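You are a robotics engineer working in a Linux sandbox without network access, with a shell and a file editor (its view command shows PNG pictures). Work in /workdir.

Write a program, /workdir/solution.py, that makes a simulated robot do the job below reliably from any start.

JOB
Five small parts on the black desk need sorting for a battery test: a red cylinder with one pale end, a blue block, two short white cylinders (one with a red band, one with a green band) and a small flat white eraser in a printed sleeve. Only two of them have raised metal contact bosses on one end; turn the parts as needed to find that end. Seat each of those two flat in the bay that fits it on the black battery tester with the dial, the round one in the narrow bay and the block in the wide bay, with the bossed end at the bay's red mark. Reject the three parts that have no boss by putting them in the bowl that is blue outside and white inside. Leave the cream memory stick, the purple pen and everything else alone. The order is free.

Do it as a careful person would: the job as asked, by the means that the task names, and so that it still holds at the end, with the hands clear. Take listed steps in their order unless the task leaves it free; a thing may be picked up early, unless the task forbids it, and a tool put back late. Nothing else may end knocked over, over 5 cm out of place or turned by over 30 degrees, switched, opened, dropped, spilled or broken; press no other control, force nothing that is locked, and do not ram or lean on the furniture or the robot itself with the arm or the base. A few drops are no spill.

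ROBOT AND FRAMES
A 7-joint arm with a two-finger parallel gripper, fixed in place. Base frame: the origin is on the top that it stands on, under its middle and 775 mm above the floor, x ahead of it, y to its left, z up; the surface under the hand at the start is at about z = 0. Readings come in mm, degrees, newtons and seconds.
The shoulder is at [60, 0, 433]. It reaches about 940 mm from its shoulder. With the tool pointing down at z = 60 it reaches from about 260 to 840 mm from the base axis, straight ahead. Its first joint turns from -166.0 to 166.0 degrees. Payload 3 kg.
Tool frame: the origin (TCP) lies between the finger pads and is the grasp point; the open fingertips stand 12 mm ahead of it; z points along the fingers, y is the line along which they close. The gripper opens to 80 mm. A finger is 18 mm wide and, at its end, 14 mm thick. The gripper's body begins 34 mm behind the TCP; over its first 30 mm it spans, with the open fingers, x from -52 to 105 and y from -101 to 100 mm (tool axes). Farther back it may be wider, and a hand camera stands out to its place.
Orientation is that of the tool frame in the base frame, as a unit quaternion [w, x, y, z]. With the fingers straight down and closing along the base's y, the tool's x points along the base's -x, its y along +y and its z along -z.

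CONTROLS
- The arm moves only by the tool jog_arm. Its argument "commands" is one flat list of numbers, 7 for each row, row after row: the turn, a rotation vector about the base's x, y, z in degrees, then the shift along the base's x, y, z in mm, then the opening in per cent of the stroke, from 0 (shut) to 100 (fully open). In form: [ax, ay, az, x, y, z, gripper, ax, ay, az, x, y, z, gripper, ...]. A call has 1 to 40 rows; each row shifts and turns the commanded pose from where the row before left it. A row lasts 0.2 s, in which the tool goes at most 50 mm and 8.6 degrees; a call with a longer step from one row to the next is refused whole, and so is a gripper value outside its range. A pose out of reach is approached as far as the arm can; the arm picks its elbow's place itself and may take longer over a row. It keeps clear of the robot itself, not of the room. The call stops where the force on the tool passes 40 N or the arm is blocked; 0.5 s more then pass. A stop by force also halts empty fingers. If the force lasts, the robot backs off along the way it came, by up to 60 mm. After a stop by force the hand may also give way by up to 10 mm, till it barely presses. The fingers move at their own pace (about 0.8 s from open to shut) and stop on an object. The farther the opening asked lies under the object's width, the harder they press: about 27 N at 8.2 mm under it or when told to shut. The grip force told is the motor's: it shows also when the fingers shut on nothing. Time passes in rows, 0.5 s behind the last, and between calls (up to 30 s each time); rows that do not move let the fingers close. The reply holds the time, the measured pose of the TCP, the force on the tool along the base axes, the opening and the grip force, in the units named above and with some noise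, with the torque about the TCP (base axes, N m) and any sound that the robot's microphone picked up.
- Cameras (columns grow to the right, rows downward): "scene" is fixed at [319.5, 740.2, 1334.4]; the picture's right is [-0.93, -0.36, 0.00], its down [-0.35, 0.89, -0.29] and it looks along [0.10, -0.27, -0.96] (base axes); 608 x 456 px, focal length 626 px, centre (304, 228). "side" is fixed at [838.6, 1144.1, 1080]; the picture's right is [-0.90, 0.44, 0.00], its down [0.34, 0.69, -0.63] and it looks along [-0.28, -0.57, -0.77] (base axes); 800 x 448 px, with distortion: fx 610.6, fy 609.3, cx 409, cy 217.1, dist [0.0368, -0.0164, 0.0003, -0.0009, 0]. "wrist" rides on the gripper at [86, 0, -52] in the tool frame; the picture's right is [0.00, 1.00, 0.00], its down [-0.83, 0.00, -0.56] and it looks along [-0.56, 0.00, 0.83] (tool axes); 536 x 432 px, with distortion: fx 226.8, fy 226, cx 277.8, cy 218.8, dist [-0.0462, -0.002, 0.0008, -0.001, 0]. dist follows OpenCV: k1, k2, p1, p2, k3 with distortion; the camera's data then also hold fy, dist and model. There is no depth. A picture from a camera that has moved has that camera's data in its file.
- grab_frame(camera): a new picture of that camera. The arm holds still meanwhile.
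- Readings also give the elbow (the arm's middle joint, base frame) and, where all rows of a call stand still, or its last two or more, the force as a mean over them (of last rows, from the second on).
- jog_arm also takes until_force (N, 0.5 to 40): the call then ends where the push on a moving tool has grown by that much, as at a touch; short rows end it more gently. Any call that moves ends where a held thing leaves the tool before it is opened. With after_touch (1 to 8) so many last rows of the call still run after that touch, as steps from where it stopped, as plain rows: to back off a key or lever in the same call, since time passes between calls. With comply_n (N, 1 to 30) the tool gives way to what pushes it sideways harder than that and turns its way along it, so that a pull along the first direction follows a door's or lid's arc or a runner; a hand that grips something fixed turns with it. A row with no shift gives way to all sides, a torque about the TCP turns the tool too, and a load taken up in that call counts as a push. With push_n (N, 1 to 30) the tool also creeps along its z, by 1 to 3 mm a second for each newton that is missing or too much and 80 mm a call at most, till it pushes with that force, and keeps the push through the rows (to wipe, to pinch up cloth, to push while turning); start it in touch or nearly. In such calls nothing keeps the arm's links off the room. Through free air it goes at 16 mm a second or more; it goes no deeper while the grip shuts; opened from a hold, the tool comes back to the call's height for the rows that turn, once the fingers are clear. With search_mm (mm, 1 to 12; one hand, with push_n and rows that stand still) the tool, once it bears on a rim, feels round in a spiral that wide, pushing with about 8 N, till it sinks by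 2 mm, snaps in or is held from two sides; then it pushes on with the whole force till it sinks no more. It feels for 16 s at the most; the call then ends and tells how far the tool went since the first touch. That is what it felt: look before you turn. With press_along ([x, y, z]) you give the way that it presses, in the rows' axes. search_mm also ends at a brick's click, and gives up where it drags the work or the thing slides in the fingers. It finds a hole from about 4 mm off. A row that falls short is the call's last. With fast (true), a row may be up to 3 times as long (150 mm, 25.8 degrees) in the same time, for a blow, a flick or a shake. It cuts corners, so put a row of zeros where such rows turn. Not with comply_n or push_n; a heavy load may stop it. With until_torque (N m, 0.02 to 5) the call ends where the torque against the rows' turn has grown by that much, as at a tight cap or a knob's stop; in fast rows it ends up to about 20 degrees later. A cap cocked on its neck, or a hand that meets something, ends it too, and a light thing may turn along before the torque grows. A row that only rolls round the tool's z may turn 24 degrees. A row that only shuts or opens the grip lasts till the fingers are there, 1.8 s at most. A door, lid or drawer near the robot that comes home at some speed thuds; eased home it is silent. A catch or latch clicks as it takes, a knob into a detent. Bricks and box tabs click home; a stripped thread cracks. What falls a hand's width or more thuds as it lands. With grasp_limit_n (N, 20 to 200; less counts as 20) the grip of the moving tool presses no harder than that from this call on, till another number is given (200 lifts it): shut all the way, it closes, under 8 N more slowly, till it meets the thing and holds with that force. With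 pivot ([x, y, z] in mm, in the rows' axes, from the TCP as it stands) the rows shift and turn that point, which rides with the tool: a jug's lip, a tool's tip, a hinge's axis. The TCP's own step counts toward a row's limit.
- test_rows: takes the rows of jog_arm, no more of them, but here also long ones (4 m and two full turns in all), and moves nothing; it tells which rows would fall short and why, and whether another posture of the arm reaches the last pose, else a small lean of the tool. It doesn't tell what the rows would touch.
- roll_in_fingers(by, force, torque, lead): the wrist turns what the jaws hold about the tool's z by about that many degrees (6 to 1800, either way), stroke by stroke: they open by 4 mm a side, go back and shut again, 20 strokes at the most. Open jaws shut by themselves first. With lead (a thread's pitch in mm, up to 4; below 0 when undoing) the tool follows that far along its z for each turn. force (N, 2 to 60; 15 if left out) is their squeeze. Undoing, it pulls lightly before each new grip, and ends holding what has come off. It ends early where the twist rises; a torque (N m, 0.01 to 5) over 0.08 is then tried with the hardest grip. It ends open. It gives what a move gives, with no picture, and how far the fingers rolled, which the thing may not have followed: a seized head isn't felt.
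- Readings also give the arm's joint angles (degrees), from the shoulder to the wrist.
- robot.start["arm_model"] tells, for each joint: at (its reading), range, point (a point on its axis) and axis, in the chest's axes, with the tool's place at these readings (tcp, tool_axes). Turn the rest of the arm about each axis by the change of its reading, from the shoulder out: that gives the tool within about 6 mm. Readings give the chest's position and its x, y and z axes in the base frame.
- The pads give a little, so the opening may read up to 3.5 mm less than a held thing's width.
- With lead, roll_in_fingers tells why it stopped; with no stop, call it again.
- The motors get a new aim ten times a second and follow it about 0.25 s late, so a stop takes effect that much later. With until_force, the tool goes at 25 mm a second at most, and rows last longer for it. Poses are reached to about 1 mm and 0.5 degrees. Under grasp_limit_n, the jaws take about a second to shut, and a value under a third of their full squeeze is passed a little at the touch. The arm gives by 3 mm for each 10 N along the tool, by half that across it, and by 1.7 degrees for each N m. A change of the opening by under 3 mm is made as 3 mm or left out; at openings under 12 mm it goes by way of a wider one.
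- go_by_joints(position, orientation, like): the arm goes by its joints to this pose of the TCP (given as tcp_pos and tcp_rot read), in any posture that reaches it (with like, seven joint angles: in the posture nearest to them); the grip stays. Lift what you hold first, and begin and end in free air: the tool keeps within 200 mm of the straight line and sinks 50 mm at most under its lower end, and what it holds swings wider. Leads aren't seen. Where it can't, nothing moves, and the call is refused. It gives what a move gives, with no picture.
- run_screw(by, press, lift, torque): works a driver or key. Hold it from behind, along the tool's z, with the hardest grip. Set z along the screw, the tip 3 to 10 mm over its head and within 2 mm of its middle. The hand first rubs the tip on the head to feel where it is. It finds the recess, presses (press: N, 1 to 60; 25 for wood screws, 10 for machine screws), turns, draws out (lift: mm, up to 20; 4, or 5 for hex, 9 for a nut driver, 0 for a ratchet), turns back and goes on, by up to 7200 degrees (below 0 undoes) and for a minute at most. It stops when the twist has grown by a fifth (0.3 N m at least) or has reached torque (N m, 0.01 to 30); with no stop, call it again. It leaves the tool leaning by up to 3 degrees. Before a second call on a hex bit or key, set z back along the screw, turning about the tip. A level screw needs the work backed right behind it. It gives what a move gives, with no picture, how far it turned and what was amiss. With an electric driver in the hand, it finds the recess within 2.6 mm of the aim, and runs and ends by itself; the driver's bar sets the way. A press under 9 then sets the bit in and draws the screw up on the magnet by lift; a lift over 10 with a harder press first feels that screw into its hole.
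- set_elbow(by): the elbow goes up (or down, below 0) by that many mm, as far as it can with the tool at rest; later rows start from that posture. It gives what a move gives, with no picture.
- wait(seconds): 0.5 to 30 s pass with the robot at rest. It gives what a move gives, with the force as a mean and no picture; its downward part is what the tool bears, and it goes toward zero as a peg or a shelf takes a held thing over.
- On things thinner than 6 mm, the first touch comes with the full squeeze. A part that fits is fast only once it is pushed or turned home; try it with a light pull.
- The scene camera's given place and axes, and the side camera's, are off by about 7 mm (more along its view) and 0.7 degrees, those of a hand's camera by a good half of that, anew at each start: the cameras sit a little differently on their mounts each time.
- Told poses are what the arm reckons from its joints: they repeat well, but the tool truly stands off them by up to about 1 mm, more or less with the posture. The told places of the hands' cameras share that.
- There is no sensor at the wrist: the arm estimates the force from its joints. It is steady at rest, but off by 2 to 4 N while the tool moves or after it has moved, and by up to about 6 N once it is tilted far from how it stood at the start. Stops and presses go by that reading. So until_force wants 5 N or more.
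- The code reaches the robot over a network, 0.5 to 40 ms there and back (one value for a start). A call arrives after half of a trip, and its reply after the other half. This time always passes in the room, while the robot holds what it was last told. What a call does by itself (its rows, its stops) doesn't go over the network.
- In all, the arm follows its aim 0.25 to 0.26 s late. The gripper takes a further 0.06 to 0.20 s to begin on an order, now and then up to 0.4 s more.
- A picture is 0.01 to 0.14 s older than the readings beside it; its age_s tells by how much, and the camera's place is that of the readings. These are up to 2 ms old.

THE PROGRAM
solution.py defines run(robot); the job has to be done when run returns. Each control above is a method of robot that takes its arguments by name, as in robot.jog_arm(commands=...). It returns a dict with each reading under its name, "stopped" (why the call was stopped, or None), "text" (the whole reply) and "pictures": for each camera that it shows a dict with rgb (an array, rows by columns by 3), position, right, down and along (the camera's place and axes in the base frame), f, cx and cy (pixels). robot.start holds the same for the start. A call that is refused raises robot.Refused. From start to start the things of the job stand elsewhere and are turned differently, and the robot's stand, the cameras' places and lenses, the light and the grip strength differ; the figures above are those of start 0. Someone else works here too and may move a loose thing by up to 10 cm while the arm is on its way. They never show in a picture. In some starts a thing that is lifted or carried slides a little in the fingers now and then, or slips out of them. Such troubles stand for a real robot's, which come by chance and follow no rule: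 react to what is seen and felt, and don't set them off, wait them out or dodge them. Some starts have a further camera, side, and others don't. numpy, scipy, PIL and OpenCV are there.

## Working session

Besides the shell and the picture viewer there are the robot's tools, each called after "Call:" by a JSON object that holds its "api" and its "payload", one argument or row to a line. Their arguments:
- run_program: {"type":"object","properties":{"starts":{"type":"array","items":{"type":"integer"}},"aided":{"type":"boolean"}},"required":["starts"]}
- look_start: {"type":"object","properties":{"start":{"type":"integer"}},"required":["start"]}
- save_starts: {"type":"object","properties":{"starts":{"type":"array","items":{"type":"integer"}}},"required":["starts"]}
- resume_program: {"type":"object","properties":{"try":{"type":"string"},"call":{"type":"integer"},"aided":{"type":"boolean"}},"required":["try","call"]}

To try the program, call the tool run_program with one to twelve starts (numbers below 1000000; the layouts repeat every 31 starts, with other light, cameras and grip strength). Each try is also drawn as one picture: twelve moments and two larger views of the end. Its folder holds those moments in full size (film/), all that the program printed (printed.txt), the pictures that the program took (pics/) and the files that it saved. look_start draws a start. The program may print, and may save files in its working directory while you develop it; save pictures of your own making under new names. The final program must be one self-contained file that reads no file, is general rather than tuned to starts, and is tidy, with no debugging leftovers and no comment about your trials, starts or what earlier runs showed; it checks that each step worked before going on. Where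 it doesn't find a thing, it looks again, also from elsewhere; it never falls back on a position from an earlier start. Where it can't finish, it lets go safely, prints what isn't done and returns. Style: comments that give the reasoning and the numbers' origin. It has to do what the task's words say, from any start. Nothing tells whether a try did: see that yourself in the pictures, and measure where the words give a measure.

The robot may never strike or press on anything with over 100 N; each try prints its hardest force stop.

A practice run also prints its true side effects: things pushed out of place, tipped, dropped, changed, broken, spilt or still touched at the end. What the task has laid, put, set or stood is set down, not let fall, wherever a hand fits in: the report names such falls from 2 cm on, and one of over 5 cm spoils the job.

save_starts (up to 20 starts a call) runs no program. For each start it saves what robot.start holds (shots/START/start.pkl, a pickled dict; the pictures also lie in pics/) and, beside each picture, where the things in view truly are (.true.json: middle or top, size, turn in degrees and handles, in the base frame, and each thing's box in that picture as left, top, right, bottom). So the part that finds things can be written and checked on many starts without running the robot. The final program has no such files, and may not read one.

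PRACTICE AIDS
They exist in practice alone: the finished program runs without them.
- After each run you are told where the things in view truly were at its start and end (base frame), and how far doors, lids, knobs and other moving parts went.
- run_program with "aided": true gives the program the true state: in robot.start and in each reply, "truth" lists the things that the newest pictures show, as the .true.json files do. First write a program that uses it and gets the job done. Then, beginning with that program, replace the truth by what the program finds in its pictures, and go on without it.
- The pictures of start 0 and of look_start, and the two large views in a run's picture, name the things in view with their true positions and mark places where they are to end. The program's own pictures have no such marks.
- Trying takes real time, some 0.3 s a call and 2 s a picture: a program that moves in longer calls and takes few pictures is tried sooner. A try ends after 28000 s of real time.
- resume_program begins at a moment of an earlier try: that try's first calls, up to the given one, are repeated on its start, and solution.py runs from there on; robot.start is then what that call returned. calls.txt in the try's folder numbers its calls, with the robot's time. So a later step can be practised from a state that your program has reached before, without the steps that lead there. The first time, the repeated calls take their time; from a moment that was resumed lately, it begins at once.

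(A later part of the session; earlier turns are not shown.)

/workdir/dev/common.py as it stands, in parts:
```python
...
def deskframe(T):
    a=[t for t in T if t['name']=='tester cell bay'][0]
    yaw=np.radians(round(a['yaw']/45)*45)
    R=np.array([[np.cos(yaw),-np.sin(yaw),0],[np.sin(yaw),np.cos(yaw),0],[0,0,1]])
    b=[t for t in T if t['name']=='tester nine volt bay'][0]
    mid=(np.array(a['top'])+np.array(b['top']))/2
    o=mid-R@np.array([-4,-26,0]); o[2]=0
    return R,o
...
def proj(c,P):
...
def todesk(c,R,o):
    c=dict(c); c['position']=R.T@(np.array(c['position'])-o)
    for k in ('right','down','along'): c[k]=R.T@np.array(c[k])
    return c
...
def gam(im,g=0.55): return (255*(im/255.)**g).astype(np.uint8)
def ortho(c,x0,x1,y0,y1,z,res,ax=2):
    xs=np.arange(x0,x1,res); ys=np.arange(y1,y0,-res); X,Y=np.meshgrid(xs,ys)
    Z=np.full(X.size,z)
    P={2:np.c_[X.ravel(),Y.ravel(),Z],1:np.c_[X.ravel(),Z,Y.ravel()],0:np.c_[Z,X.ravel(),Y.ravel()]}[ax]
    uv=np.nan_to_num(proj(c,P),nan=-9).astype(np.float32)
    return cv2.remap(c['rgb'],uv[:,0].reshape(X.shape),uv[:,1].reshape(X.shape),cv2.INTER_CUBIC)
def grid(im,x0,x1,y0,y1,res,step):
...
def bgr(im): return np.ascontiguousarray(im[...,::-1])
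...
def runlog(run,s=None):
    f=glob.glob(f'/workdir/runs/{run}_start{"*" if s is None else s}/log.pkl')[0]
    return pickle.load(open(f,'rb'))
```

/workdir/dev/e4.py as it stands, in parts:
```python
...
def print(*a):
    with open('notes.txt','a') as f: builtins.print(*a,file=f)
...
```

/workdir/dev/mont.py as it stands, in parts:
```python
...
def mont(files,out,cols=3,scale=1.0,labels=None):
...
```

```bash
cd /workdir; cat src/50_room.py src/70_motion.py; cat dev/e4.py
```

```text
# ======================================================================================
# The room. Its furniture was measured once, in a frame of its own: x along the desk to the
# right, y towards the wall. Where the robot stands in it is found from the pictures.
# ======================================================================================

NOTES = [(-596, 77), (-514, 62), (-411, 62), (-241, 62), (-145, 70), (-67, 69)]     # x, z; 74 mm square
DARK, LIGHT, ORANGE, YELLOW = range(4)
# How likely each of these four colours is on a kind of surface.
SURFACES = {'floor': (0.15, 0.08, 0.75, 0.02), 'black': (0.90, 0.07, 0.02, 0.01), 'wall': (0.45, 0.42, 0.04, 0.09),
            'piano': (0.70, 0.13, 0.15, 0.02), 'screen': (0.10, 0.74, 0.08, 0.08), 'note': (0.12, 0.15, 0.03, 0.70),
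            'unknown': (0.52, 0.24, 0.20, 0.04)}


def room_surfaces(R):
    """What the cameras see of the room at pose R, as (solid, kind of surface)."""
    return [(solid(R, (-1000, 352), (-140, 505), (-30, 0)), 'black'),
            (solid(R, (-3000, 3000), (530, 560), (-775, 2000)), 'wall'),
            (solid(R, (352, 3000), (-140, 530), (-775, 0)), 'unknown'),
            (solid(R, (-3000, -1000), (-140, 530), (-775, 0)), 'unknown'),
            (solid(R @ level(-28, -178, -32), (0, 1200), (-540, 0), (-30, 110)), 'piano'),
            (solid(R @ level(222, 324, -20), (-93, 93), (-105, 105), (0, 342)), 'black'),
            (solid(R, (-648, -3), (241, 263), (85, 515)), 'black'),
            (solid(R, (-507, -30), (240, 241), (232, 500)), 'screen'),
            *[(solid(R, (x - 37, x + 37), (239, 240), (z - 37, z + 37)), 'note') for x, z in NOTES]]


def desk_top(R):
    return solid(R, (-1000, 1500), (-140, 530), (-100, 0))


def furniture(R):
    """All that stands on or by the desk and is high enough to be in the hand's way."""
    return [solid(R, (-3000, 3000), (525, 700), (-100, 2000)),                          # wall
            solid(R, (-648, -3), (240, 264), (83, 516)),                                # monitor
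            solid(R, (-547, -104), (264, 289), (143, 421)),                             # its back
            solid(R, (-3, 4), (245, 259), (230, 248)),                                  # its button
            solid(R, (-635, -28), (238, 241), (24, 83)),                                # its notes
            solid(R, (-326, -326), (290, 321), (0, 299), 20),                           # its column
            solid(R, (-326, -326), (316, 316), (0, 13), 101),                           # its foot
            solid(R @ level(-294, 291, 60), (20, 120), (-4, 4), (60, 170)),             # its cable
            solid(R @ level(-294, 291, 62), (120, 200), (-4, 4), (0, 80)),
            solid(R @ level(222, 324, -20), (-93, 93), (-105, 105), (0, 342)),          # speaker
            solid(R @ level(217, 308, -20), (-108, 108), (-113, 113), (0, 44)),         # its pad
            solid(R @ level(120, 166, 6), (-30, 30), (-16, 16), (0, 47)),               # pocket camera
            solid(R, (260, 480), (120, 260), (0, 65)),                                  # odds and ends
            solid(R, (470, 1000), (170, 530), (0, 200)),                                # printer
            solid(R, (-513, -513), (71, 71), (0, 92), 105),                             # headphones
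            solid(R, (-900, -620), (-100, 200), (0, 80)),                               # audio interface
            solid(R @ level(-28, -175, -32), (0, 1200), (-540, 0), (-50, 115))]         # piano


def colour_classes(rgb):
    red, green, blue = np.moveaxis(cv2.GaussianBlur(rgb, (0, 0), 1.0) + 10, -1, 0)
    bright = np.maximum(red, green)
    orange = (red > 1.5 * blue) & (red > 1.17 * green) & (bright > 100)
    yellow = (green > 1.25 * blue) & (red < 1.15 * green) & (bright > 100)
    return np.select([orange, yellow, bright > 135], [ORANGE, YELLOW, LIGHT], DARK)


def room_evidence(picture, count, rng, sharpness):
    """Random rays of a picture, most of them near colour borders, with the colour they show."""
    classes = colour_classes(picture.rgb)
    telling = np.where(classes == YELLOW, 3, 1).astype(np.float32)
    border = cv2.morphologyEx(classes.astype(np.uint8), cv2.MORPH_GRADIENT, np.ones((3, 3))) > 0
    chance = (cv2.GaussianBlur(border * telling, (0, 0), sharpness) + 0.02) * ~picture.robot_mask()
    v, u = np.unravel_index(rng.choice(chance.size, count, p=chance.ravel() / chance.sum(dtype=float)), chance.shape)
    rays = picture.rays(np.c_[u, v])
    free = np.isinf(cast(picture.place, rays, STAND).min(1))
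    return np.broadcast_to(picture.place, rays.shape)[free], rays[free], classes[v, u][free]


def fit_room(pictures, guess, spread, rng):
    """The room's pose that best explains the pictures' colours, within `spread` (mm, degrees)
    of a guess. Returns it with the mean log likelihood of a ray."""
    solids, kinds = zip(*room_surfaces(np.eye(4)))
    table = np.log([SURFACES[kind] for kind in (*kinds, 'floor', 'unknown')])
    middle = np.array([-130.0, 100.0, 0.0])

    def poses(x):
        return guess @ level(x[:, 0] + middle[0], x[:, 1] + middle[1], x[:, 2]) @ shift(*-middle)

    def rate(x, evidence):
        places, rays, seen = evidence
        scores = []
        for back in np.array_split(inv(poses(x)), len(x) * len(seen) // 20000 + 1):
            if len(back):
                runs = cast(apply(back, places), rays @ back[:, :3, :3].transpose(0, 2, 1), solids)
                # Rays that run flat meet the far side of the room, which isn't modelled.
                missed = np.where(rays[:, 2] < -0.5, len(solids), len(solids) + 1)
                hit = np.where(np.isinf(runs.min(-1)), missed, runs.argmin(-1))
                scores.append(table[hit, seen].mean(1))
        return np.concatenate(scores)

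    def gather(count, sharpness):
        return [np.concatenate(a) for a in zip(*(room_evidence(p, count // len(pictures), rng, sharpness) for p in pictures))]

    size = np.array([spread[0], spread[0], spread[1]], float)
    wide = spread[0] > 100
    x = rng.uniform(-size, size, (2500 if wide else 60, 3))
    stages = [(500, 30, 60, (60, 40, 25)), (1500, 10, 15, (25, 12))] if wide else []
    for count, sharpness, keep, steps in stages + [(4000, 3, 6, (12, 6, 3, 1.5, 0.8))]:
        evidence = gather(count, sharpness)
        score = rate(x, evidence)
        for step in steps:
            best = np.argsort(-score)[:keep]
            young = np.repeat(x[best], 6, 0) + rng.normal(size=(6 * keep, 3)) * step * np.array([1, 1, 0.15])
            x, score = np.r_[x[best], young], np.r_[score[best], rate(young, evidence)]
        x = x[np.argsort(-score)[:2 * keep]]
    return poses(x[:1])[0], score.max()


def find_room(pictures, rng):
    """The first picture is the scene camera's, which looks at the part of the desk to be worked on."""
    x, y, _ = pictures[0].on_level(pictures[0].centre, 0)
    return fit_room(pictures, shift(x + 130, y - 100), (400, 180), rng)
# ======================================================================================
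# Moving the arm.
# ======================================================================================

class Trouble(Exception):
    """A step did not work; the caller tries again or gives it up."""


class Arm:
    def __init__(self, robot):
        self.robot = robot
        self.rng = np.random.default_rng(1)
        self.note(robot.start)
        self.asked = self.width     # the opening last asked for, in mm

    def note(self, reply):
        self.q = np.array(reply['joint angles'], float)
        self.pose = shift(*reply['tcp_pos'])
        self.pose[:3, :3] = Rotation.from_quat(np.roll(reply['tcp_rot'], -1)).as_matrix()
        self.width = float(reply['width'])
        return reply

    def rows(self, target, step):
        """Rows that lead straight to the target, `step` mm or 4 degrees at a time."""
        twist = np.degrees(Rotation.from_matrix(target[:3, :3] @ self.pose[:3, :3].T).as_rotvec())
        way = target[:3, 3] - self.pose[:3, 3]
        count = int(np.clip(np.ceil(max(norm(way) / step, norm(twist) / 4)), 1, 40))
        return [float(v) for v in (*twist / count, *way / count, self.asked / 0.8)] * count

    def can_jog(self, target):
        return 'fall short' not in self.robot.test_rows(commands=self.rows(target, 10))['text']

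    def jog(self, target, step=10, feel=None):
        """Go straight to a pose nearby; with `feel`, stop at a touch of that many newtons.
        Returns how many mm are missing."""
        options = {'until_force': feel} if feel else {}
        self.note(self.robot.jog_arm(commands=self.rows(target, step), **options))
        return norm(self.pose[:3, 3] - target[:3, 3])

    def grip(self, opening):
        self.asked = float(np.clip(opening, 0, 80))
        self.note(self.robot.jog_arm(commands=[0, 0, 0, 0, 0, 0, self.asked / 0.8]))

    def step_to(self, q):
        T = tool_pose(q)
        orientation = np.roll(Rotation.from_matrix(T[:3, :3]).as_quat(), 1)
        reply = self.note(self.robot.go_by_joints(position=T[:3, 3].tolist(), orientation=orientation.tolist(),
                                                  like=q.tolist()))
        if reply['stopped']:
            raise Trouble(f"the arm was stopped: {reply['stopped']}")

    def go(self, space, goal, check=None):
        """Go to a posture on a planned path, in pieces short enough for the robot to take
        each as a straight line of its joints. `check` is called after every piece."""
        for _ in range(4):
            path = plan_path(space, self.q, goal, self.rng)
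            if path is None:
                break
            try:
                for a, b in zip(path, path[1:]):
                    for q in between(a, b, 330)[1:]:
                        self.step_to(q)
                        if check:
                            check()
                return
            except self.robot.Refused as refusal:
                print('DEV refused', refusal, self.q.round(), q.round())
        raise Trouble('no clear way found')
import pickle,time,builtins
def print(*a):
    with open('notes.txt','a') as f: builtins.print(*a,file=f)
def run(robot):
    np.set_printoptions(suppress=True,linewidth=200)
    arm=Arm(robot); rng=arm.rng; known={}; log=[]
    def absorb(T,tag):
        for t in T:
            n=t['name']
            if n=='cartridge fuse':
                o=[k for k in known if k.startswith('fuse')]
                d=[norm(np.subtract(known[k]['centre'],t['centre'])) for k in o]
                if t['centre'][2]>9 and not (held[0] and held[0].name.startswith('fuse') and norm(t['centre']-arm.pose[:3,3])<30): continue
                if len(o)==2 or (o and min(d)<3): n=o[int(np.argmin(d))]
                else: n='fuse%d'%len(o)
                if held[0] and held[0].name.startswith('fuse') and norm(t['centre']-arm.pose[:3,3])<30: n=held[0].name
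            if n in known and 'centre' in t and not (n.startswith('fuse') and t['centre'][2]>9) and n not in ('sticky note',) and norm(np.subtract(known[n]['centre'],t['centre']))>2 and not (held[0] and held[0].name==n) and t['centre'][2]<30: print('MOVED',tag,n,known[n]['centre'],t['centre'],t.get('yaw'),t.get('tilt'))
            known[n]=t
    held=[None]
    absorb(robot.start['truth'],'start')
    mount=inv(arm.pose)@Picture(robot.start['pictures']['wrist']).pose
    def snap(tag,cam='wrist'):
        r=robot.grab_frame(camera=cam); absorb(r['truth'],tag)
        log.append(dict(tag=tag,cam=cam,pic=r['pictures'][cam],truth=r['truth'],q=arm.q,tool=arm.pose,width=arm.width,held=held[0] and held[0].name))
    D=deskpose(robot.start['truth']); F=furniture(D); desk=F[0]; F=F[1:11]+F[13:]+STAND
    layer=solid(D,(-1000,350),(-140,530),(0,15))
    P={'aa cell':Part('aa cell',(49,14,14),True,NARROW_BAY),'nine volt battery':Part('nine volt battery',(48,26,17),False,WIDE_BAY),'fuse0':Part('fuse0',(38,10,10),True),'fuse1':Part('fuse1',(38,10,10),True),'eraser':Part('eraser',(37,13,7),False)}
    def upd():
        for n,p in P.items():
            if n in known: t=known[n]; p.pose=level(*t['centre'][:2],t['yaw']-(0 if n=='eraser' else 90),p.size[2]/2)
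    def bowl(h=False): return bowl_solid([*known['cereal bowl']['centre'][:2],0] if 'cereal bowl' in known else apply(D,[-330,-40,0]),h)
    def world(): return F+[bowl()]+tester_solids(D)
    def look(tag,at,r,dist,**kw):
        g=np.array([(x,y,0) for x in (-1,0,1) for y in (-1,0,1)])*[*r,0]
        sp=Space(world()+[layer],LOOKING)
        c=choose_posture(sp,*viewing(mount,apply(D,g+at),F,dist,**kw),arm.q,rng,600,2)
        arm.go(sp,c.posture); snap(tag); c.gap<20 and print('  view gap',tag,round(c.gap))
    def pick(p,c):
        arm.grip(c.opening); arm.go(Space(world()+[layer],c.opening),c.posture); old=p.pose; snap('hover '+p.name); upd()
        if norm(old[:3,3]-p.pose[:3,3])>3: return False
        if c.gap<4: print('NO GRASP',p.name,c.x.round(1),c.gap); p.done=True; return False
        m=arm.jog(c.poses[-1],4,8); arm.grip(0); w=arm.width; held[0]=p; snap('gripped '+p.name); arm.jog(c.poses[0],8); snap('lifted '+p.name)
        print(p.name,'x',c.x.round(1),'gap',round(c.gap),'miss',round(m,1),'width',w,arm.width); return True
    try:
        arm.grip(LOOKING)
        look('survey',(-130,60,0),(180,140),380); snap('scene','scene')
        y=heading(D)
        for k,(yaw,dist) in enumerate(((180,200),(90,140),(-170,140),(0,170))):
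            look('cal%d'%k,(0,5,37),(50,55),dist,yaw=(y+yaw-40,y+yaw+40),slant=25)
        if 'eraser' not in known: look('behind',(-120,350,0),(110,50),330)
        if 'eraser' not in known: look('under',(-20,230,0),(70,60),250)
        if 'eraser' not in known: look('under2',(-150,230,0),(100,60),250)
        upd()
        for n in ('fuse0','fuse1','eraser','aa cell','nine volt battery'):
          p=P[n]
          for attempt in range(3):
            if p.done: break
            upd(); others=[o.solid() for o in P.values() if o is not p and not o.done]
            look('close '+n,apply(inv(D),p.pose[:3,3]),(25,25),170); upd()
            sp=Space(world()+others,0,supports=[desk])
            if p.bay is None:
                c=choose_posture(sp,*any_grasp(p),arm.q,rng,3000)
                if not pick(p,c): continue
                H=inv(c.poses[-1])@p.pose; load=p.outline(H); w=arm.width
                def fam(x):
                    T=shift(*known['cereal bowl']['centre'][:2],0)@shift(x[:,2],x[:,3],BOWL_HEIGHT+5-34+FINGERTIP-12+x[:,4])@hand_down(x[:,0],x[:,1])
                    return np.stack([shift(z=60)@T,T],1),np.full(len(x),w+10),-x[:,4]*2-.01*(x[:,2]**2+x[:,3]**2)
                c=choose_posture(Space(F+tester_solids(D)+[bowl(True)],0,load,[desk]),fam,[(-180,180),(-10,10),(-15,15),(-15,15),(0,10)],arm.q,rng,500,3)
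                arm.go(Space(world()+[layer],w,load),c.posture); snap('over bowl '+n)
                if arm.width<3: print('lost',n); held[0]=None; snap('scene','scene'); continue
                m=arm.jog(c.poses[-1],5,8); arm.grip(w+10); arm.jog(c.poses[0]); held[0]=None; known.pop(n) if n=='eraser' else None; snap('dropped '+n); print('  bowl',c.x.round(1),round(c.gap),round(m,1)); p.done=True; break
            ss=Space(F+[desk,bowl()],0,supports=tester_solids(D)); best=None
            for flip in (0,180):
                def fam(x):
                    pitch,along,depth,roll,tail,skew,pr=x.T
                    h=side_hold(p,flip,pitch,along,depth); a,o,m=side_grasp(p,h,along,skew,pr); b,o2,m2=seating(p,D@p.bay,h,roll,tail)
                    return b,o2,m2+m+hold_merit(p,pitch,along,depth)+worth(sp.hand_clearance(a[:,-1],o))
                r=30 if p.round else 12
                c=choose_posture(ss,fam,[(-30,40),(-18,18),(8.5,12.5) if p.round else (4,12),(-r,r),(-12,12),(-50,50),(-12,12)],arm.q,rng,3000)
                pitch,along,depth=c.x[:3]; h=side_hold(p,flip,pitch,along,depth)
                c2=choose_posture(sp,lambda x: side_grasp(p,h,along,*x.T),[(-50,50),(-12,12)],c.posture,rng,300,3)
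                if best is None or c.score+c2.score>best[0]: best=(c.score+c2.score,c,c2,h,flip)
            _,c,c2,h,flip=best
            if not pick(p,c2): continue
            w=arm.width
            arm.go(Space(world()+[layer],w,p.outline(inv(h))),c.posture); snap('over bay '+n)
            if arm.width<3: print('lost',n); held[0]=None; snap('scene','scene'); continue
            exp=(arm.pose@inv(h))[:3,3]; err=known[n]['centre']-exp; err[2]=0
            T=shift(*-err)@c.poses[-1]; ok=arm.can_jog(T)
            m=arm.jog(shift(z=8)@T,5,8); snap('low bay '+n); m=arm.jog(T,2,8); arm.grip(c.opening); held[0]=None; snap('released '+n); arm.jog(c.poses[0],6); snap('seated '+n)
            t=known[n]; print('  seat',flip,c.x.round(1),round(c.gap),'err',err.round(1),ok,'miss',round(m,1),'->',apply(inv(D@p.bay),t['centre']).round(1),t['yaw']-heading(D),t['tilt']); p.done=True; break
        look('end tester',(0,5,37),(50,55),180); look('end bowl',(-330,-40,10),(30,30),200)
    except Exception as e:
        import traceback; print(traceback.format_exc()[-400:])
    finally:
        pickle.dump(dict(log=log,start={k:v for k,v in robot.start.items()}),open('log.pkl','wb'))
```

```bash
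cd /workdir; cat dev/common.py dev/devlib.py dev/load.py dev/mk.py dev/v4.py dev/t_room.py
```

```text
import pickle,json,glob,os,numpy as np
def truth(s):
    T={}
    for f in glob.glob(f'/workdir/shots/{s}/pics/*.true.json'):
        for t in json.load(open(f))['things']:
            k=(t['name'],tuple(t.get('centre',t.get('top'))))
            T[k]=t
    return list(T.values())
def deskframe(T):
    a=[t for t in T if t['name']=='tester cell bay'][0]
    yaw=np.radians(round(a['yaw']/45)*45)
    R=np.array([[np.cos(yaw),-np.sin(yaw),0],[np.sin(yaw),np.cos(yaw),0],[0,0,1]])
    b=[t for t in T if t['name']=='tester nine volt bay'][0]
    mid=(np.array(a['top'])+np.array(b['top']))/2
    o=mid-R@np.array([-4,-26,0]); o[2]=0
    return R,o
def start(s): return pickle.load(open(f'/workdir/shots/{s}/start.pkl','rb'))
import cv2
def camR(c): return np.array([c['right'],c['down'],c['along']],float)
def camK(c): return np.array([[c['f'],0,c['cx']],[0,c.get('fy',c['f']),c['cy']],[0,0,1.]])
def proj(c,P):
    P=np.asarray(P,float).reshape(-1,3); X=(P-np.array(c['position']))@camR(c).T
    x=X[:,0]/X[:,2]; y=X[:,1]/X[:,2]
    k1,k2,p1,p2,k3=c.get('dist',[0]*5); r2=np.minimum(x*x+y*y,4)
    g=1+k1*r2+k2*r2*r2
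    xd=x*g+2*p1*x*y+p2*(r2+2*x*x); yd=y*g+p1*(r2+2*y*y)+2*p2*x*y
    uv=np.c_[c['f']*xd+c['cx'],c.get('fy',c['f'])*yd+c['cy']]
    uv[(X[:,2]<5)|(x*x+y*y>3.5)]=np.nan
    return uv
def ray(c,uv):
    n=cv2.undistortPointsIter(np.asarray(uv,float).reshape(-1,1,2),camK(c),np.array(c.get('dist',[0.]*5),float),None,None,(3,30,1e-9)).reshape(-1,2)
    d=np.c_[n,np.ones(len(n))]@camR(c)
    return d/np.linalg.norm(d,axis=1)[:,None]
def todesk(c,R,o):
    c=dict(c); c['position']=R.T@(np.array(c['position'])-o)
    for k in ('right','down','along'): c[k]=R.T@np.array(c[k])
    return c
def dcam(s,name):
    R,o=deskframe(truth(s)); return todesk(start(s)['pictures'][name],R,o)
def tri(obs):
    A=np.zeros((3,3)); b=np.zeros(3)
    for c,uv in obs:
        d=ray(c,uv)[0]; M=np.eye(3)-np.outer(d,d); A+=M; b+=M@np.array(c['position'])
    p=np.linalg.solve(A,b)
    return p,[np.round(proj(c,p)[0]-uv,1) for c,uv in obs]
def onplane(c,uv,ax=2,val=0):
    d=ray(c,uv); p=np.array(c['position']); return p+d*((val-p[ax])/d[:,ax])[:,None]
def gam(im,g=0.55): return (255*(im/255.)**g).astype(np.uint8)
def ortho(c,x0,x1,y0,y1,z,res,ax=2):
    xs=np.arange(x0,x1,res); ys=np.arange(y1,y0,-res); X,Y=np.meshgrid(xs,ys)
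    Z=np.full(X.size,z)
    P={2:np.c_[X.ravel(),Y.ravel(),Z],1:np.c_[X.ravel(),Z,Y.ravel()],0:np.c_[Z,X.ravel(),Y.ravel()]}[ax]
    uv=np.nan_to_num(proj(c,P),nan=-9).astype(np.float32)
    return cv2.remap(c['rgb'],uv[:,0].reshape(X.shape),uv[:,1].reshape(X.shape),cv2.INTER_CUBIC)
def grid(im,x0,x1,y0,y1,res,step):
    im=im.copy(); ov=im.copy()
    for x in range(int(np.ceil(x0/step)*step),int(x1),step):
        u=int(round((x-x0)/res)); cv2.line(ov,(u,0),(u,im.shape[0]),(0,255,255),1)
    for y in range(int(np.ceil(y0/step)*step),int(y1),step):
        v=int(round((y1-y)/res)); cv2.line(ov,(0,v),(im.shape[1],v),(0,255,255),1)
    im=cv2.addWeighted(im,.75,ov,.25,0)
    for x in range(int(np.ceil(x0/step)*step),int(x1),step):
        cv2.putText(im,str(x),(int(round((x-x0)/res))+1,im.shape[0]-3),0,.35,(0,255,255),1)
    for y in range(int(np.ceil(y0/step)*step),int(y1),step):
        cv2.putText(im,str(y),(0,int(round((y1-y)/res))-2),0,.35,(0,255,255),1)
    return im
def bgr(im): return np.ascontiguousarray(im[...,::-1])
from mont import mont
def runpic(run,name):
    d=[f for f in glob.glob(f'/workdir/runs/{run}*')][0]
    c=json.load(open(f'{d}/pics/{name}.json')); c={k:(np.array(v) if isinstance(v,list) else v) for k,v in c.items()}
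    c['rgb']=bgr(cv2.imread(f'{d}/pics/{name}.png')); return c
def runlog(run,s=None):
    f=glob.glob(f'/workdir/runs/{run}_start{"*" if s is None else s}/log.pkl')[0]
    return pickle.load(open(f,'rb'))
def furniture(D):
    return [solid(D,(-1000,1500),(-140,530),(-100,0)),solid(D,(-2000,2000),(525,700),(-100,2000)),
      solid(D,(-648,-3),(240,264),(83,516)),solid(D,(-635,-28),(238,241),(24,83)),solid(D,(-547,-104),(264,289),(143,421)),solid(D,(-326,-326),(290,321),(0,299),20),
      solid(D,(-326,-326),(316,316),(0,13),101),solid(D@level(222,324,-20),(-93,93),(-105,105),(0,342)),solid(D@level(217,308,-20),(-108,108),(-113,113),(0,44)),
      solid(D@level(120,166,6),(-30,30),(-16,16),(0,47)),solid(D@level(33,287,20),(-27,27),(-9,9),(0,14)),solid(D,(-75,75),(-85,85),(0,46)),solid(D,(-330,-330),(-40,-40),(0,68),75),solid(D,(-3,4),(245,259),(230,248)),
      solid(D@level(-28,-175,-32),(0,1200),(-540,0),(-50,115))]
def deskpose(T):
    a=[t for t in T if t['name']=='tester cell bay'][0]; b=[t for t in T if t['name']=='tester nine volt bay'][0]
    D=turn('z',round(a['yaw']/45)*45); o=(np.array(a['top'])+np.array(b['top']))/2-apply(D,[-4,-26,0]); D[:2,3]=o[:2]; return D
class Bot:
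    def __init__(s,robot):
        s.r=robot; s.g=100; s.note(robot.start); s.rng=np.random.default_rng(0)
    def note(s,r):
        s.last=r; s.q=np.array(r['joint angles']); s.T=shift(*r['tcp_pos']); s.T[:3,:3]=Rotation.from_quat(np.roll(r['tcp_rot'],-1)).as_matrix()
    def jog(s,T,g=None,step=20,ang=5,**kw):
        if g is not None: s.g=g
        rv=np.degrees(Rotation.from_matrix(T[:3,:3]@s.T[:3,:3].T).as_rotvec()); d=T[:3,3]-s.T[:3,3]
        n=int(max(1,np.ceil(np.linalg.norm(d)/step),np.ceil(np.linalg.norm(rv)/ang)))
        q=s.q[None]
        for k in range(1,n+1):
            X=shift(*(s.T[:3,3]+d*k/n)); X[:3,:3]=Rotation.from_rotvec(np.radians(rv)*k/n).as_matrix()@s.T[:3,:3]; q,_=solve_postures(X,q)
        s.note(s.r.jog_arm(commands=[float(x) for x in [*(rv/n),*(d/n),s.g]*n],**kw))
        print('jog',T[:3,3].round(1),'->',s.last['tcp_pos'],'dq',(s.q-q[0]).round(1),s.last['wrist_force'],s.last['width'],s.last['stopped'],[l for l in s.last['text'].split('\n') if 'reach' in l or 'itself' in l])
    def joints(s,q):
        T=tool_pose(q); t0=s.last['clock']; d=travel(q,s.q)
        s.note(s.r.go_by_joints(position=T[:3,3].tolist(),orientation=np.roll(Rotation.from_matrix(T[:3,:3]).as_quat(),1).tolist(),like=q.tolist()))

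    def goto(s,T,solids,w=80):
        sp=Space(solids,w); seeds=np.r_[[s.q],s.rng.uniform(JOINT_LOW,JOINT_HIGH,(500,7))]
        q,ok=solve_postures(T,seeds); q=q[ok]
        if not len(q): print('no IK'); return False
        c=sp.clearance(q); lim=np.minimum(q-JOINT_LOW,JOINT_HIGH-q).min(1)
        k=np.argmax(np.minimum(c,30)-travel(q,s.q)/200+np.minimum(lim,15))
        print('goal',q[k].round(),'clear',c[k].round())
        if c[k]<5: return False
        path=plan_path(sp,s.q,q[k],s.rng)
        if path is None: print('no path'); return False
        for x in path[1:]: s.joints(x)
        return True
    def look(s,c='wrist'): return s.r.grab_frame(camera=c)
def true_parts(T):
    out={}
    D=deskpose(T)
    for t in T:
        n=t['name']
        if n=='aa cell': p=Part('cell',(49,14,14),True,NARROW_BAY); p.pose=level(*t['centre'][:2],t['yaw']-90,7)
        elif n=='nine volt battery': p=Part('block',(48,26,17),False,WIDE_BAY); p.pose=level(*t['centre'][:2],t['yaw']-90,8.5)
        elif n=='cartridge fuse': p=Part('red fuse' if apply(inv(D),t['centre'])[0]<-170 else 'green fuse',(38,10,10),True); p.pose=level(*t['centre'][:2],t['yaw']-90,5)
        elif n=='eraser': p=Part('eraser',(37,13,7),False); p.pose=level(*t['centre'][:2],t['yaw'],3.5)
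        else: continue
        out[p.name]=p
    return out
import glob
def source(upto='99'):
    return '\n\n'.join(open(f).read() for f in sorted(glob.glob('/workdir/src/[0-9]*.py')) if f.split('/')[-1][:2]<=upto)
import sys,load
open('/workdir/solution.py','w').write(load.source(sys.argv[1])+'\n'+'\n'.join(open(f).read() for f in sys.argv[2:]))
from common import *
import sys
L=runlog(sys.argv[1])['log']; keys=sys.argv[2].split(',')
L=[l for l in L if any(k in l['tag'] for k in keys)]
mont([bgr(gam(l['pic']['rgb'],.8)) for l in L],'/tmp/a.png',4,float(sys.argv[3]),[l['tag'] for l in L])
from common import *
import load,time,sys; exec(load.source('50')); exec(open('devlib.py').read().split('def furniture')[0]+'def deskpose'+open('devlib.py').read().split('def deskpose')[1])
np.set_printoptions(suppress=True,linewidth=200)
rng=np.random.default_rng(0)
for s in range(int(sys.argv[1]),40,2):
    st=start(s); D=deskpose(truth(s)); P={n:Picture(c,np.array(st['joint angles']),80) for n,c in st['pictures'].items()}; out=[]
    for names in (('scene','wrist','side'),('scene','wrist')):
        t0=time.time(); R,sc=find_room([P[n] for n in names],rng); E=inv(D)@R
        out.append(f"{(apply(E,[-3,250,0])-[-3,250,0])[:2].round()} {heading(E):.1f} {sc:.2f}")
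    print(s,*out,round(time.time()-t0,1),sep=' | ')
```

```bash
cd /workdir/dev; cat mont.py; python3 v4.py 011 "survey,scene,cal" 0.75; cp /tmp/a.png /tmp/a1.png; python3 - <<'E'
from common import *
L=runlog('011')['log']
print([l['tag'] for l in L])
print(L[0]['truth'])
E
```

```text
import sys,cv2,numpy as np
def mont(files,out,cols=3,scale=1.0,labels=None):
    ims=[cv2.imread(f) if isinstance(f,str) else f for f in files]
    ims=[cv2.resize(i,None,fx=scale,fy=scale,interpolation=cv2.INTER_CUBIC if scale>1 else cv2.INTER_AREA) for i in ims]
    h=max(i.shape[0] for i in ims); w=max(i.shape[1] for i in ims)
    rows=(len(ims)+cols-1)//cols
    M=np.zeros((rows*h,cols*w,3),np.uint8)
    for k,i in enumerate(ims):
        r,c=divmod(k,cols); M[r*h:r*h+i.shape[0],c*w:c*w+i.shape[1]]=i
        l=labels[k] if labels else (files[k][-28:] if isinstance(files[k],str) else str(k))
        cv2.putText(M,str(l),(c*w+3,r*h+12),0,0.4,(0,255,255),1)
    cv2.imwrite(out,M)
if __name__=='__main__':
    mont(sys.argv[4:],sys.argv[1],int(sys.argv[2]),float(sys.argv[3]))
['survey', 'scene', 'cal0', 'cal1', 'cal2', 'cal3', 'close fuse0', 'hover fuse0', 'gripped fuse0', 'lifted fuse0', 'over bowl fuse0', 'dropped fuse0', 'close fuse1', 'hover fuse1', 'gripped fuse1', 'lifted fuse1', 'over bowl fuse1', 'dropped fuse1', 'close eraser', 'hover eraser', 'gripped eraser', 'lifted eraser', 'over bowl eraser', 'dropped eraser', 'close aa cell', 'hover aa cell', 'gripped aa cell', 'lifted aa cell', 'over bay aa cell', 'low bay aa cell', 'released aa cell', 'seated aa cell', 'close nine volt battery', 'hover nine volt battery', 'gripped nine volt battery', 'lifted nine volt battery', 'over bay nine volt battery', 'low bay nine volt battery', 'released nine volt battery', 'seated nine volt battery',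 'end tester', 'end bowl']
[{'name': 'aa cell', 'centre': [314.0, 353.0, 7.0], 'size': [14.0, 14.0, 49.0], 'yaw': 25.0, 'tilt': 90, 'foot_top_z': [0.0, 14.0]}, {'name': 'tester cell bay', 'top': [222.0, 231.0, 37.0], 'size': [16.0, 54.0], 'yaw': -135.0}, {'name': 'nine volt battery', 'centre': [354.0, 252.0, 9.0], 'size': [26.0, 17.0, 48.0], 'yaw': 65.0, 'tilt': 90, 'foot_top_z': [0.0, 17.0]}, {'name': 'tester nine volt bay', 'top': [171.0, 180.0, 37.0], 'size': [29.0, 52.0], 'yaw': -135.0}, {'name': 'cartridge fuse', 'centre': [382.0, 325.0, 5.0], 'size': [10.0, 10.0, 38.0], 'yaw': -135.0, 'tilt': 90, 'foot_top_z': [-2.0, 11.0]}, {'name': 'cereal bowl', 'centre': [417.0, 446.0, 34.0], 'size': [150.0, 148.0, 68.0], 'yaw': -135.0, 'tilt': 0, 'foot_top_z': [0.0, 68.0]}, {'name': 'cartridge fuse', 'centre': [230.0, 340.0, 5.0], 'size': [10.0, 10.0, 38.0], 'yaw': -115.0, 'tilt': 90, 'foot_top_z': [-2.0, 11.0]}, {'name': 'eraser', 'centre': [511.0, 14.0, 4.0], 'size': [37.0, 13.0, 7.0], 'yaw': -117.0, 'tilt': 0, 'foot_top_z': [0.0, 7.0]}, {'name': 'pen', 'centre': [441.0, 248.0, 5.0], 'size': [130.0, 9.0, 11.0], 'yaw': -129.0, 'tilt': 0, 'foot_top_z': [0.0, 11.0]}, {'name': 'sticky note', 'centre': [552.0, 185.0, 62.0], 'size': [74.0, 74.0, 0.0], 'yaw': -135.0, 'tilt': 90, 'foot_top_z': [25.0, 99.0]}, {'name': 'sticky note', 'centre': [484.0, 118.0, 70.0], 'size': [74.0, 74.0, 0.0], 'yaw': -135.0, 'tilt': 90, 'foot_top_z': [32.0, 108.0]}, {'name': 'white charging cord', 'centre': [521.0, 247.0, 2.0], 'corners': [[453.0, -42.0, 2.0], [623.0, 391.0, 2.0], [578.0, 413.0, 2.0], [453.0, -42.0, 2.0]], 'top_z': 2.0}, {'name': 'sticky note', 'centre': [428.0, 62.0, 69.0], 'size': [74.0, 74.0, 0.0], 'yaw': -135.0, 'tilt': 90, 'foot_top_z': [31.0, 107.0]}, {'name': 'battery tester', 'centre':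 [212.0, 184.0, 23.0], 'size': [150.0, 170.0, 46.0], 'yaw': -135.0, 'tilt': 0, 'foot_top_z': [0.0, 46.0]}, {'name': 'sticky note', 'centre': [672.0, 306.0, 62.0], 'size': [74.0, 74.0, 0.0], 'yaw': -135.0, 'tilt': 90, 'foot_top_z': [24.0, 100.0]}, {'name': 'battery tester button', 'centre': [215.0, 113.0, 38.0], 'handles': [[215.0, 113.0, 41.0]], 'moves': 'slides', 'axis': [0.0, 0.0, -1.0], 'now': -0.0, 'shut_open': [0.0, 3.0]}]
```

View /tmp/a1.png

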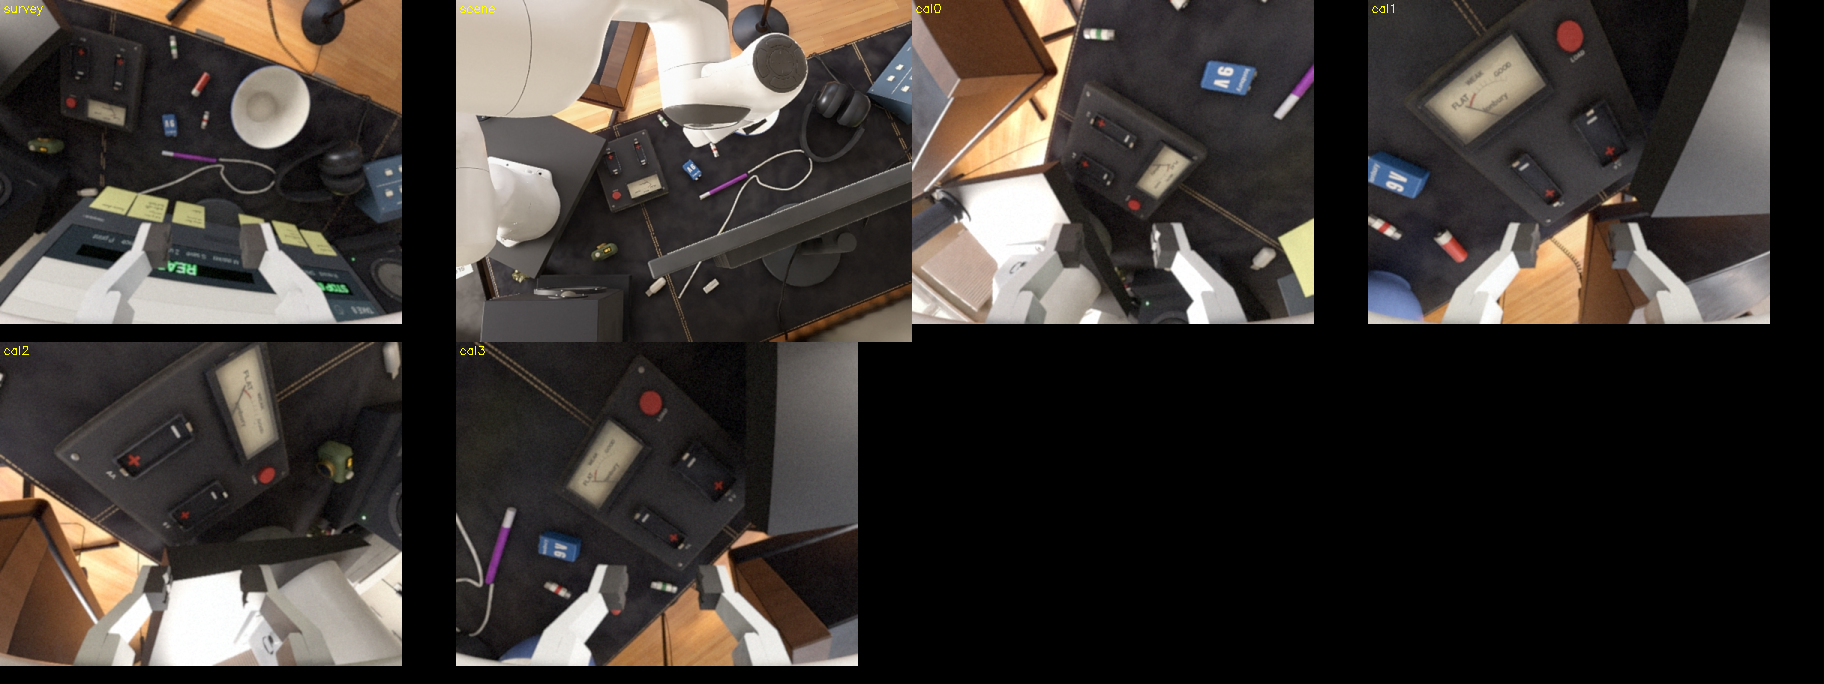

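```bash
cd /workdir/dev; cat > v6.py <<'E'
from common import *
import sys
ims=[];labs=[]
for run,s in (('011',None),('013',39),('013',44),('013',59)):
    L=runlog(run,s)['log']
    for l in L:
        if l['tag'].startswith(sys.argv[1]):
            n=l['tag'].split(' ',1)[1]; n2='cartridge fuse' if n.startswith('fuse') else n
            c=l['pic']; ts=[t for t in l['truth'] if t['name']==n2]
            if not ts: continue
            uv=[proj(c,t['centre'])[0] for t in ts]; k=int(np.nanargmin([np.linalg.norm(u-[268,180]) for u in uv])); u,v=uv[k]
            im=cv2.getRectSubPix(c['rgb'],(110,110),(float(u),float(v)))
            ims.append(bgr(gam(im,.8))); labs.append(f'{s} {n}')
mont(ims,'/tmp/a.png',7,2.4,labs)
E
python3 v6.py close; cp /tmp/a.png /tmp/a1.png; python3 v6.py hover
```

```text
(no output)
```

View /tmp/a1.png

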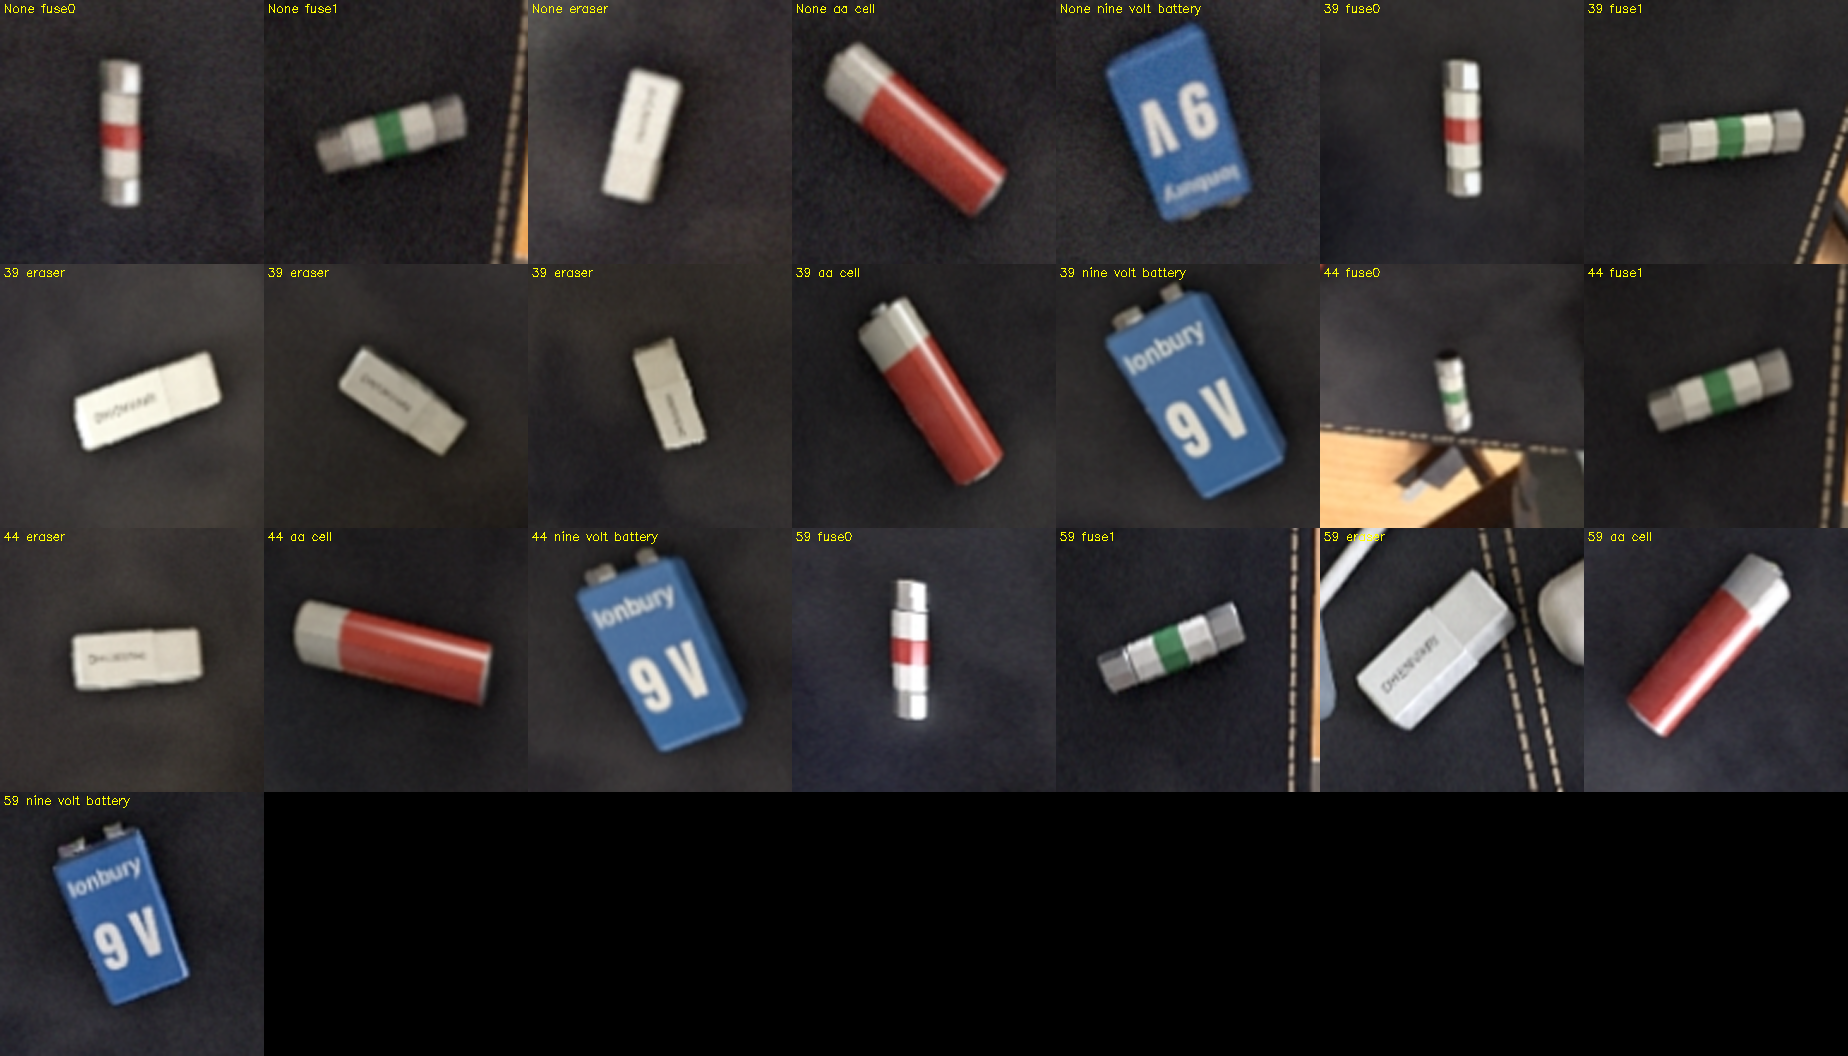

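View /tmp/a.png

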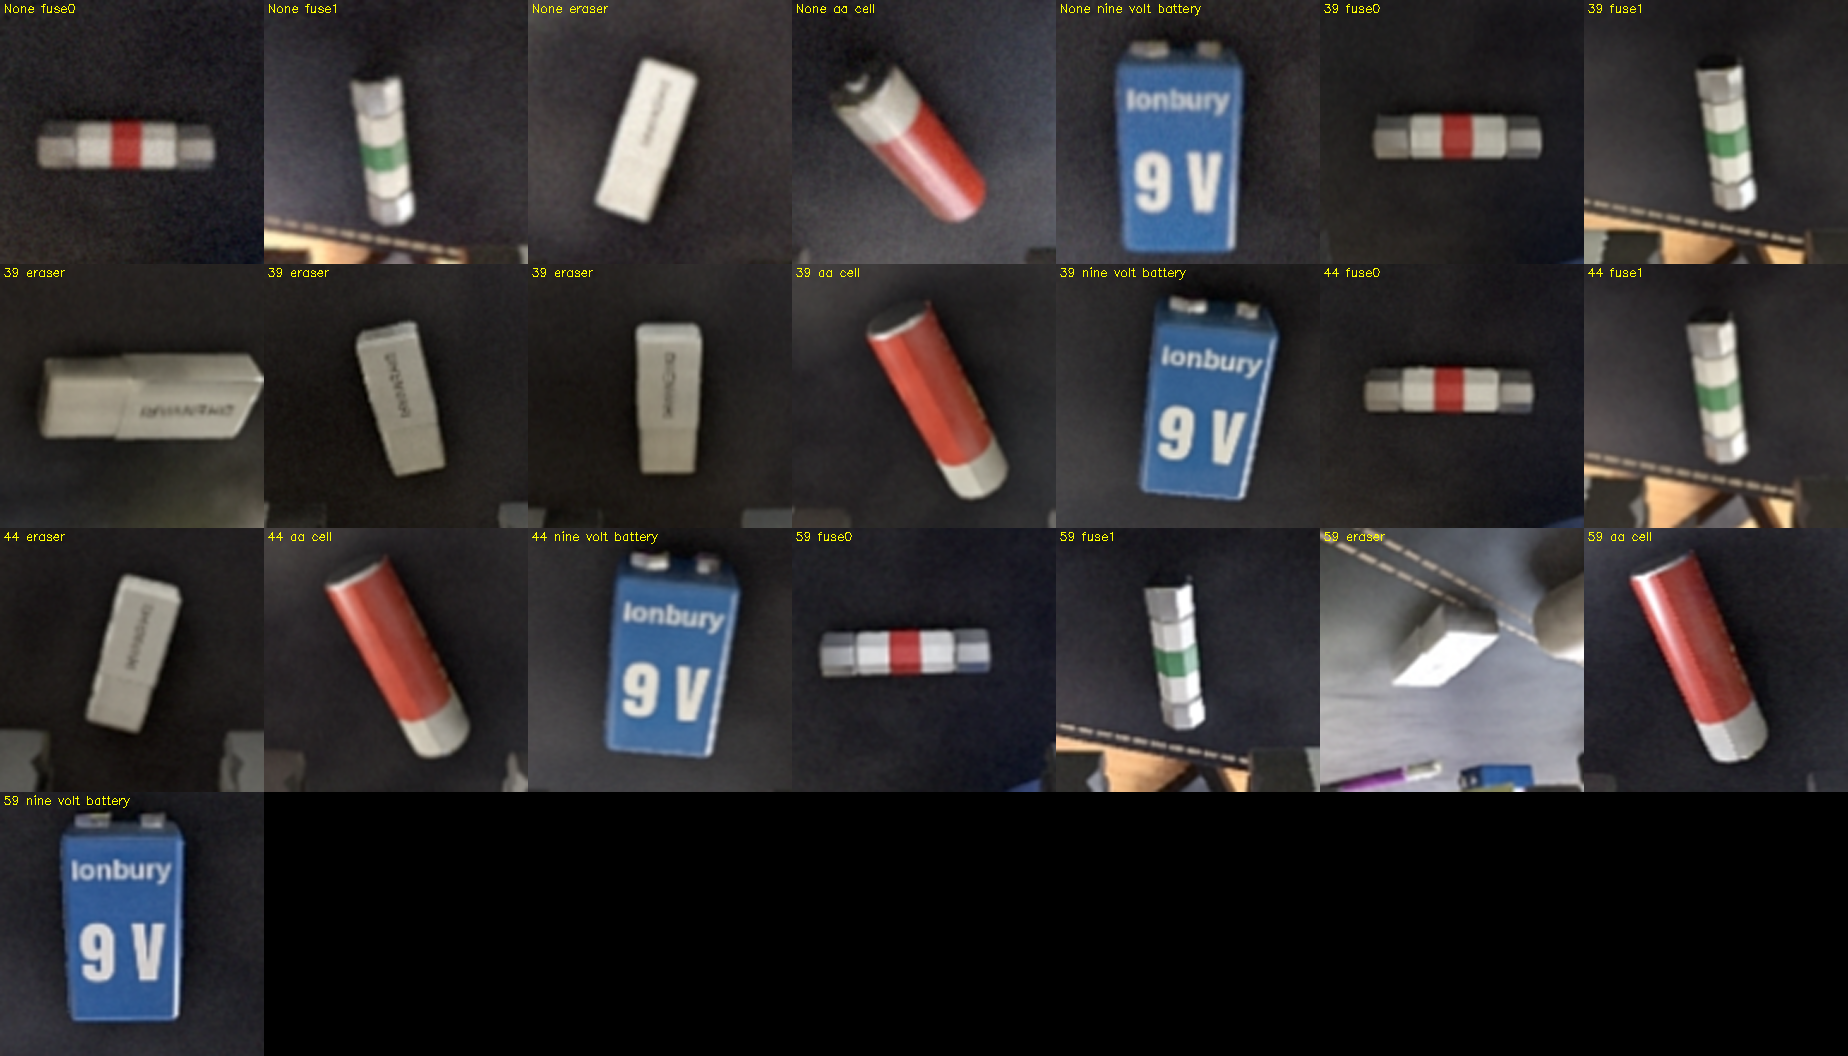

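```bash
cd /workdir/dev; cat > v7.py <<'E'
from common import *
import sys
ims=[];labs=[]
for run,s in (('011',None),('013',44),('013',45),('013',59)):
    L=runlog(run,s)['log']
    for l in L:
        if l['tag'].startswith(('over bay','seated')):
            ims.append(bgr(gam(l['pic']['rgb'],.75))); labs.append(f'{s} {l["tag"]}')
mont(ims,'/tmp/a.png',4,.8,labs)
ims=[]
for run,s,tag in (('013',59,'cal1'),('013',44,'cal2')):
    G=runlog(run,s); l=[l for l in G['log'] if l['tag']==tag][0]; R,o=deskframe(G['start']['truth']); c=todesk(l['pic'],R,o)
    ims.append(bgr(grid(gam(ortho(c,-85,85,-95,95,38,.2),.6),-85,85,-95,95,.2,10)))
mont(ims,'/tmp/a1.png',2,1)
E
python3 v7.py
```

```text
(no output)
```

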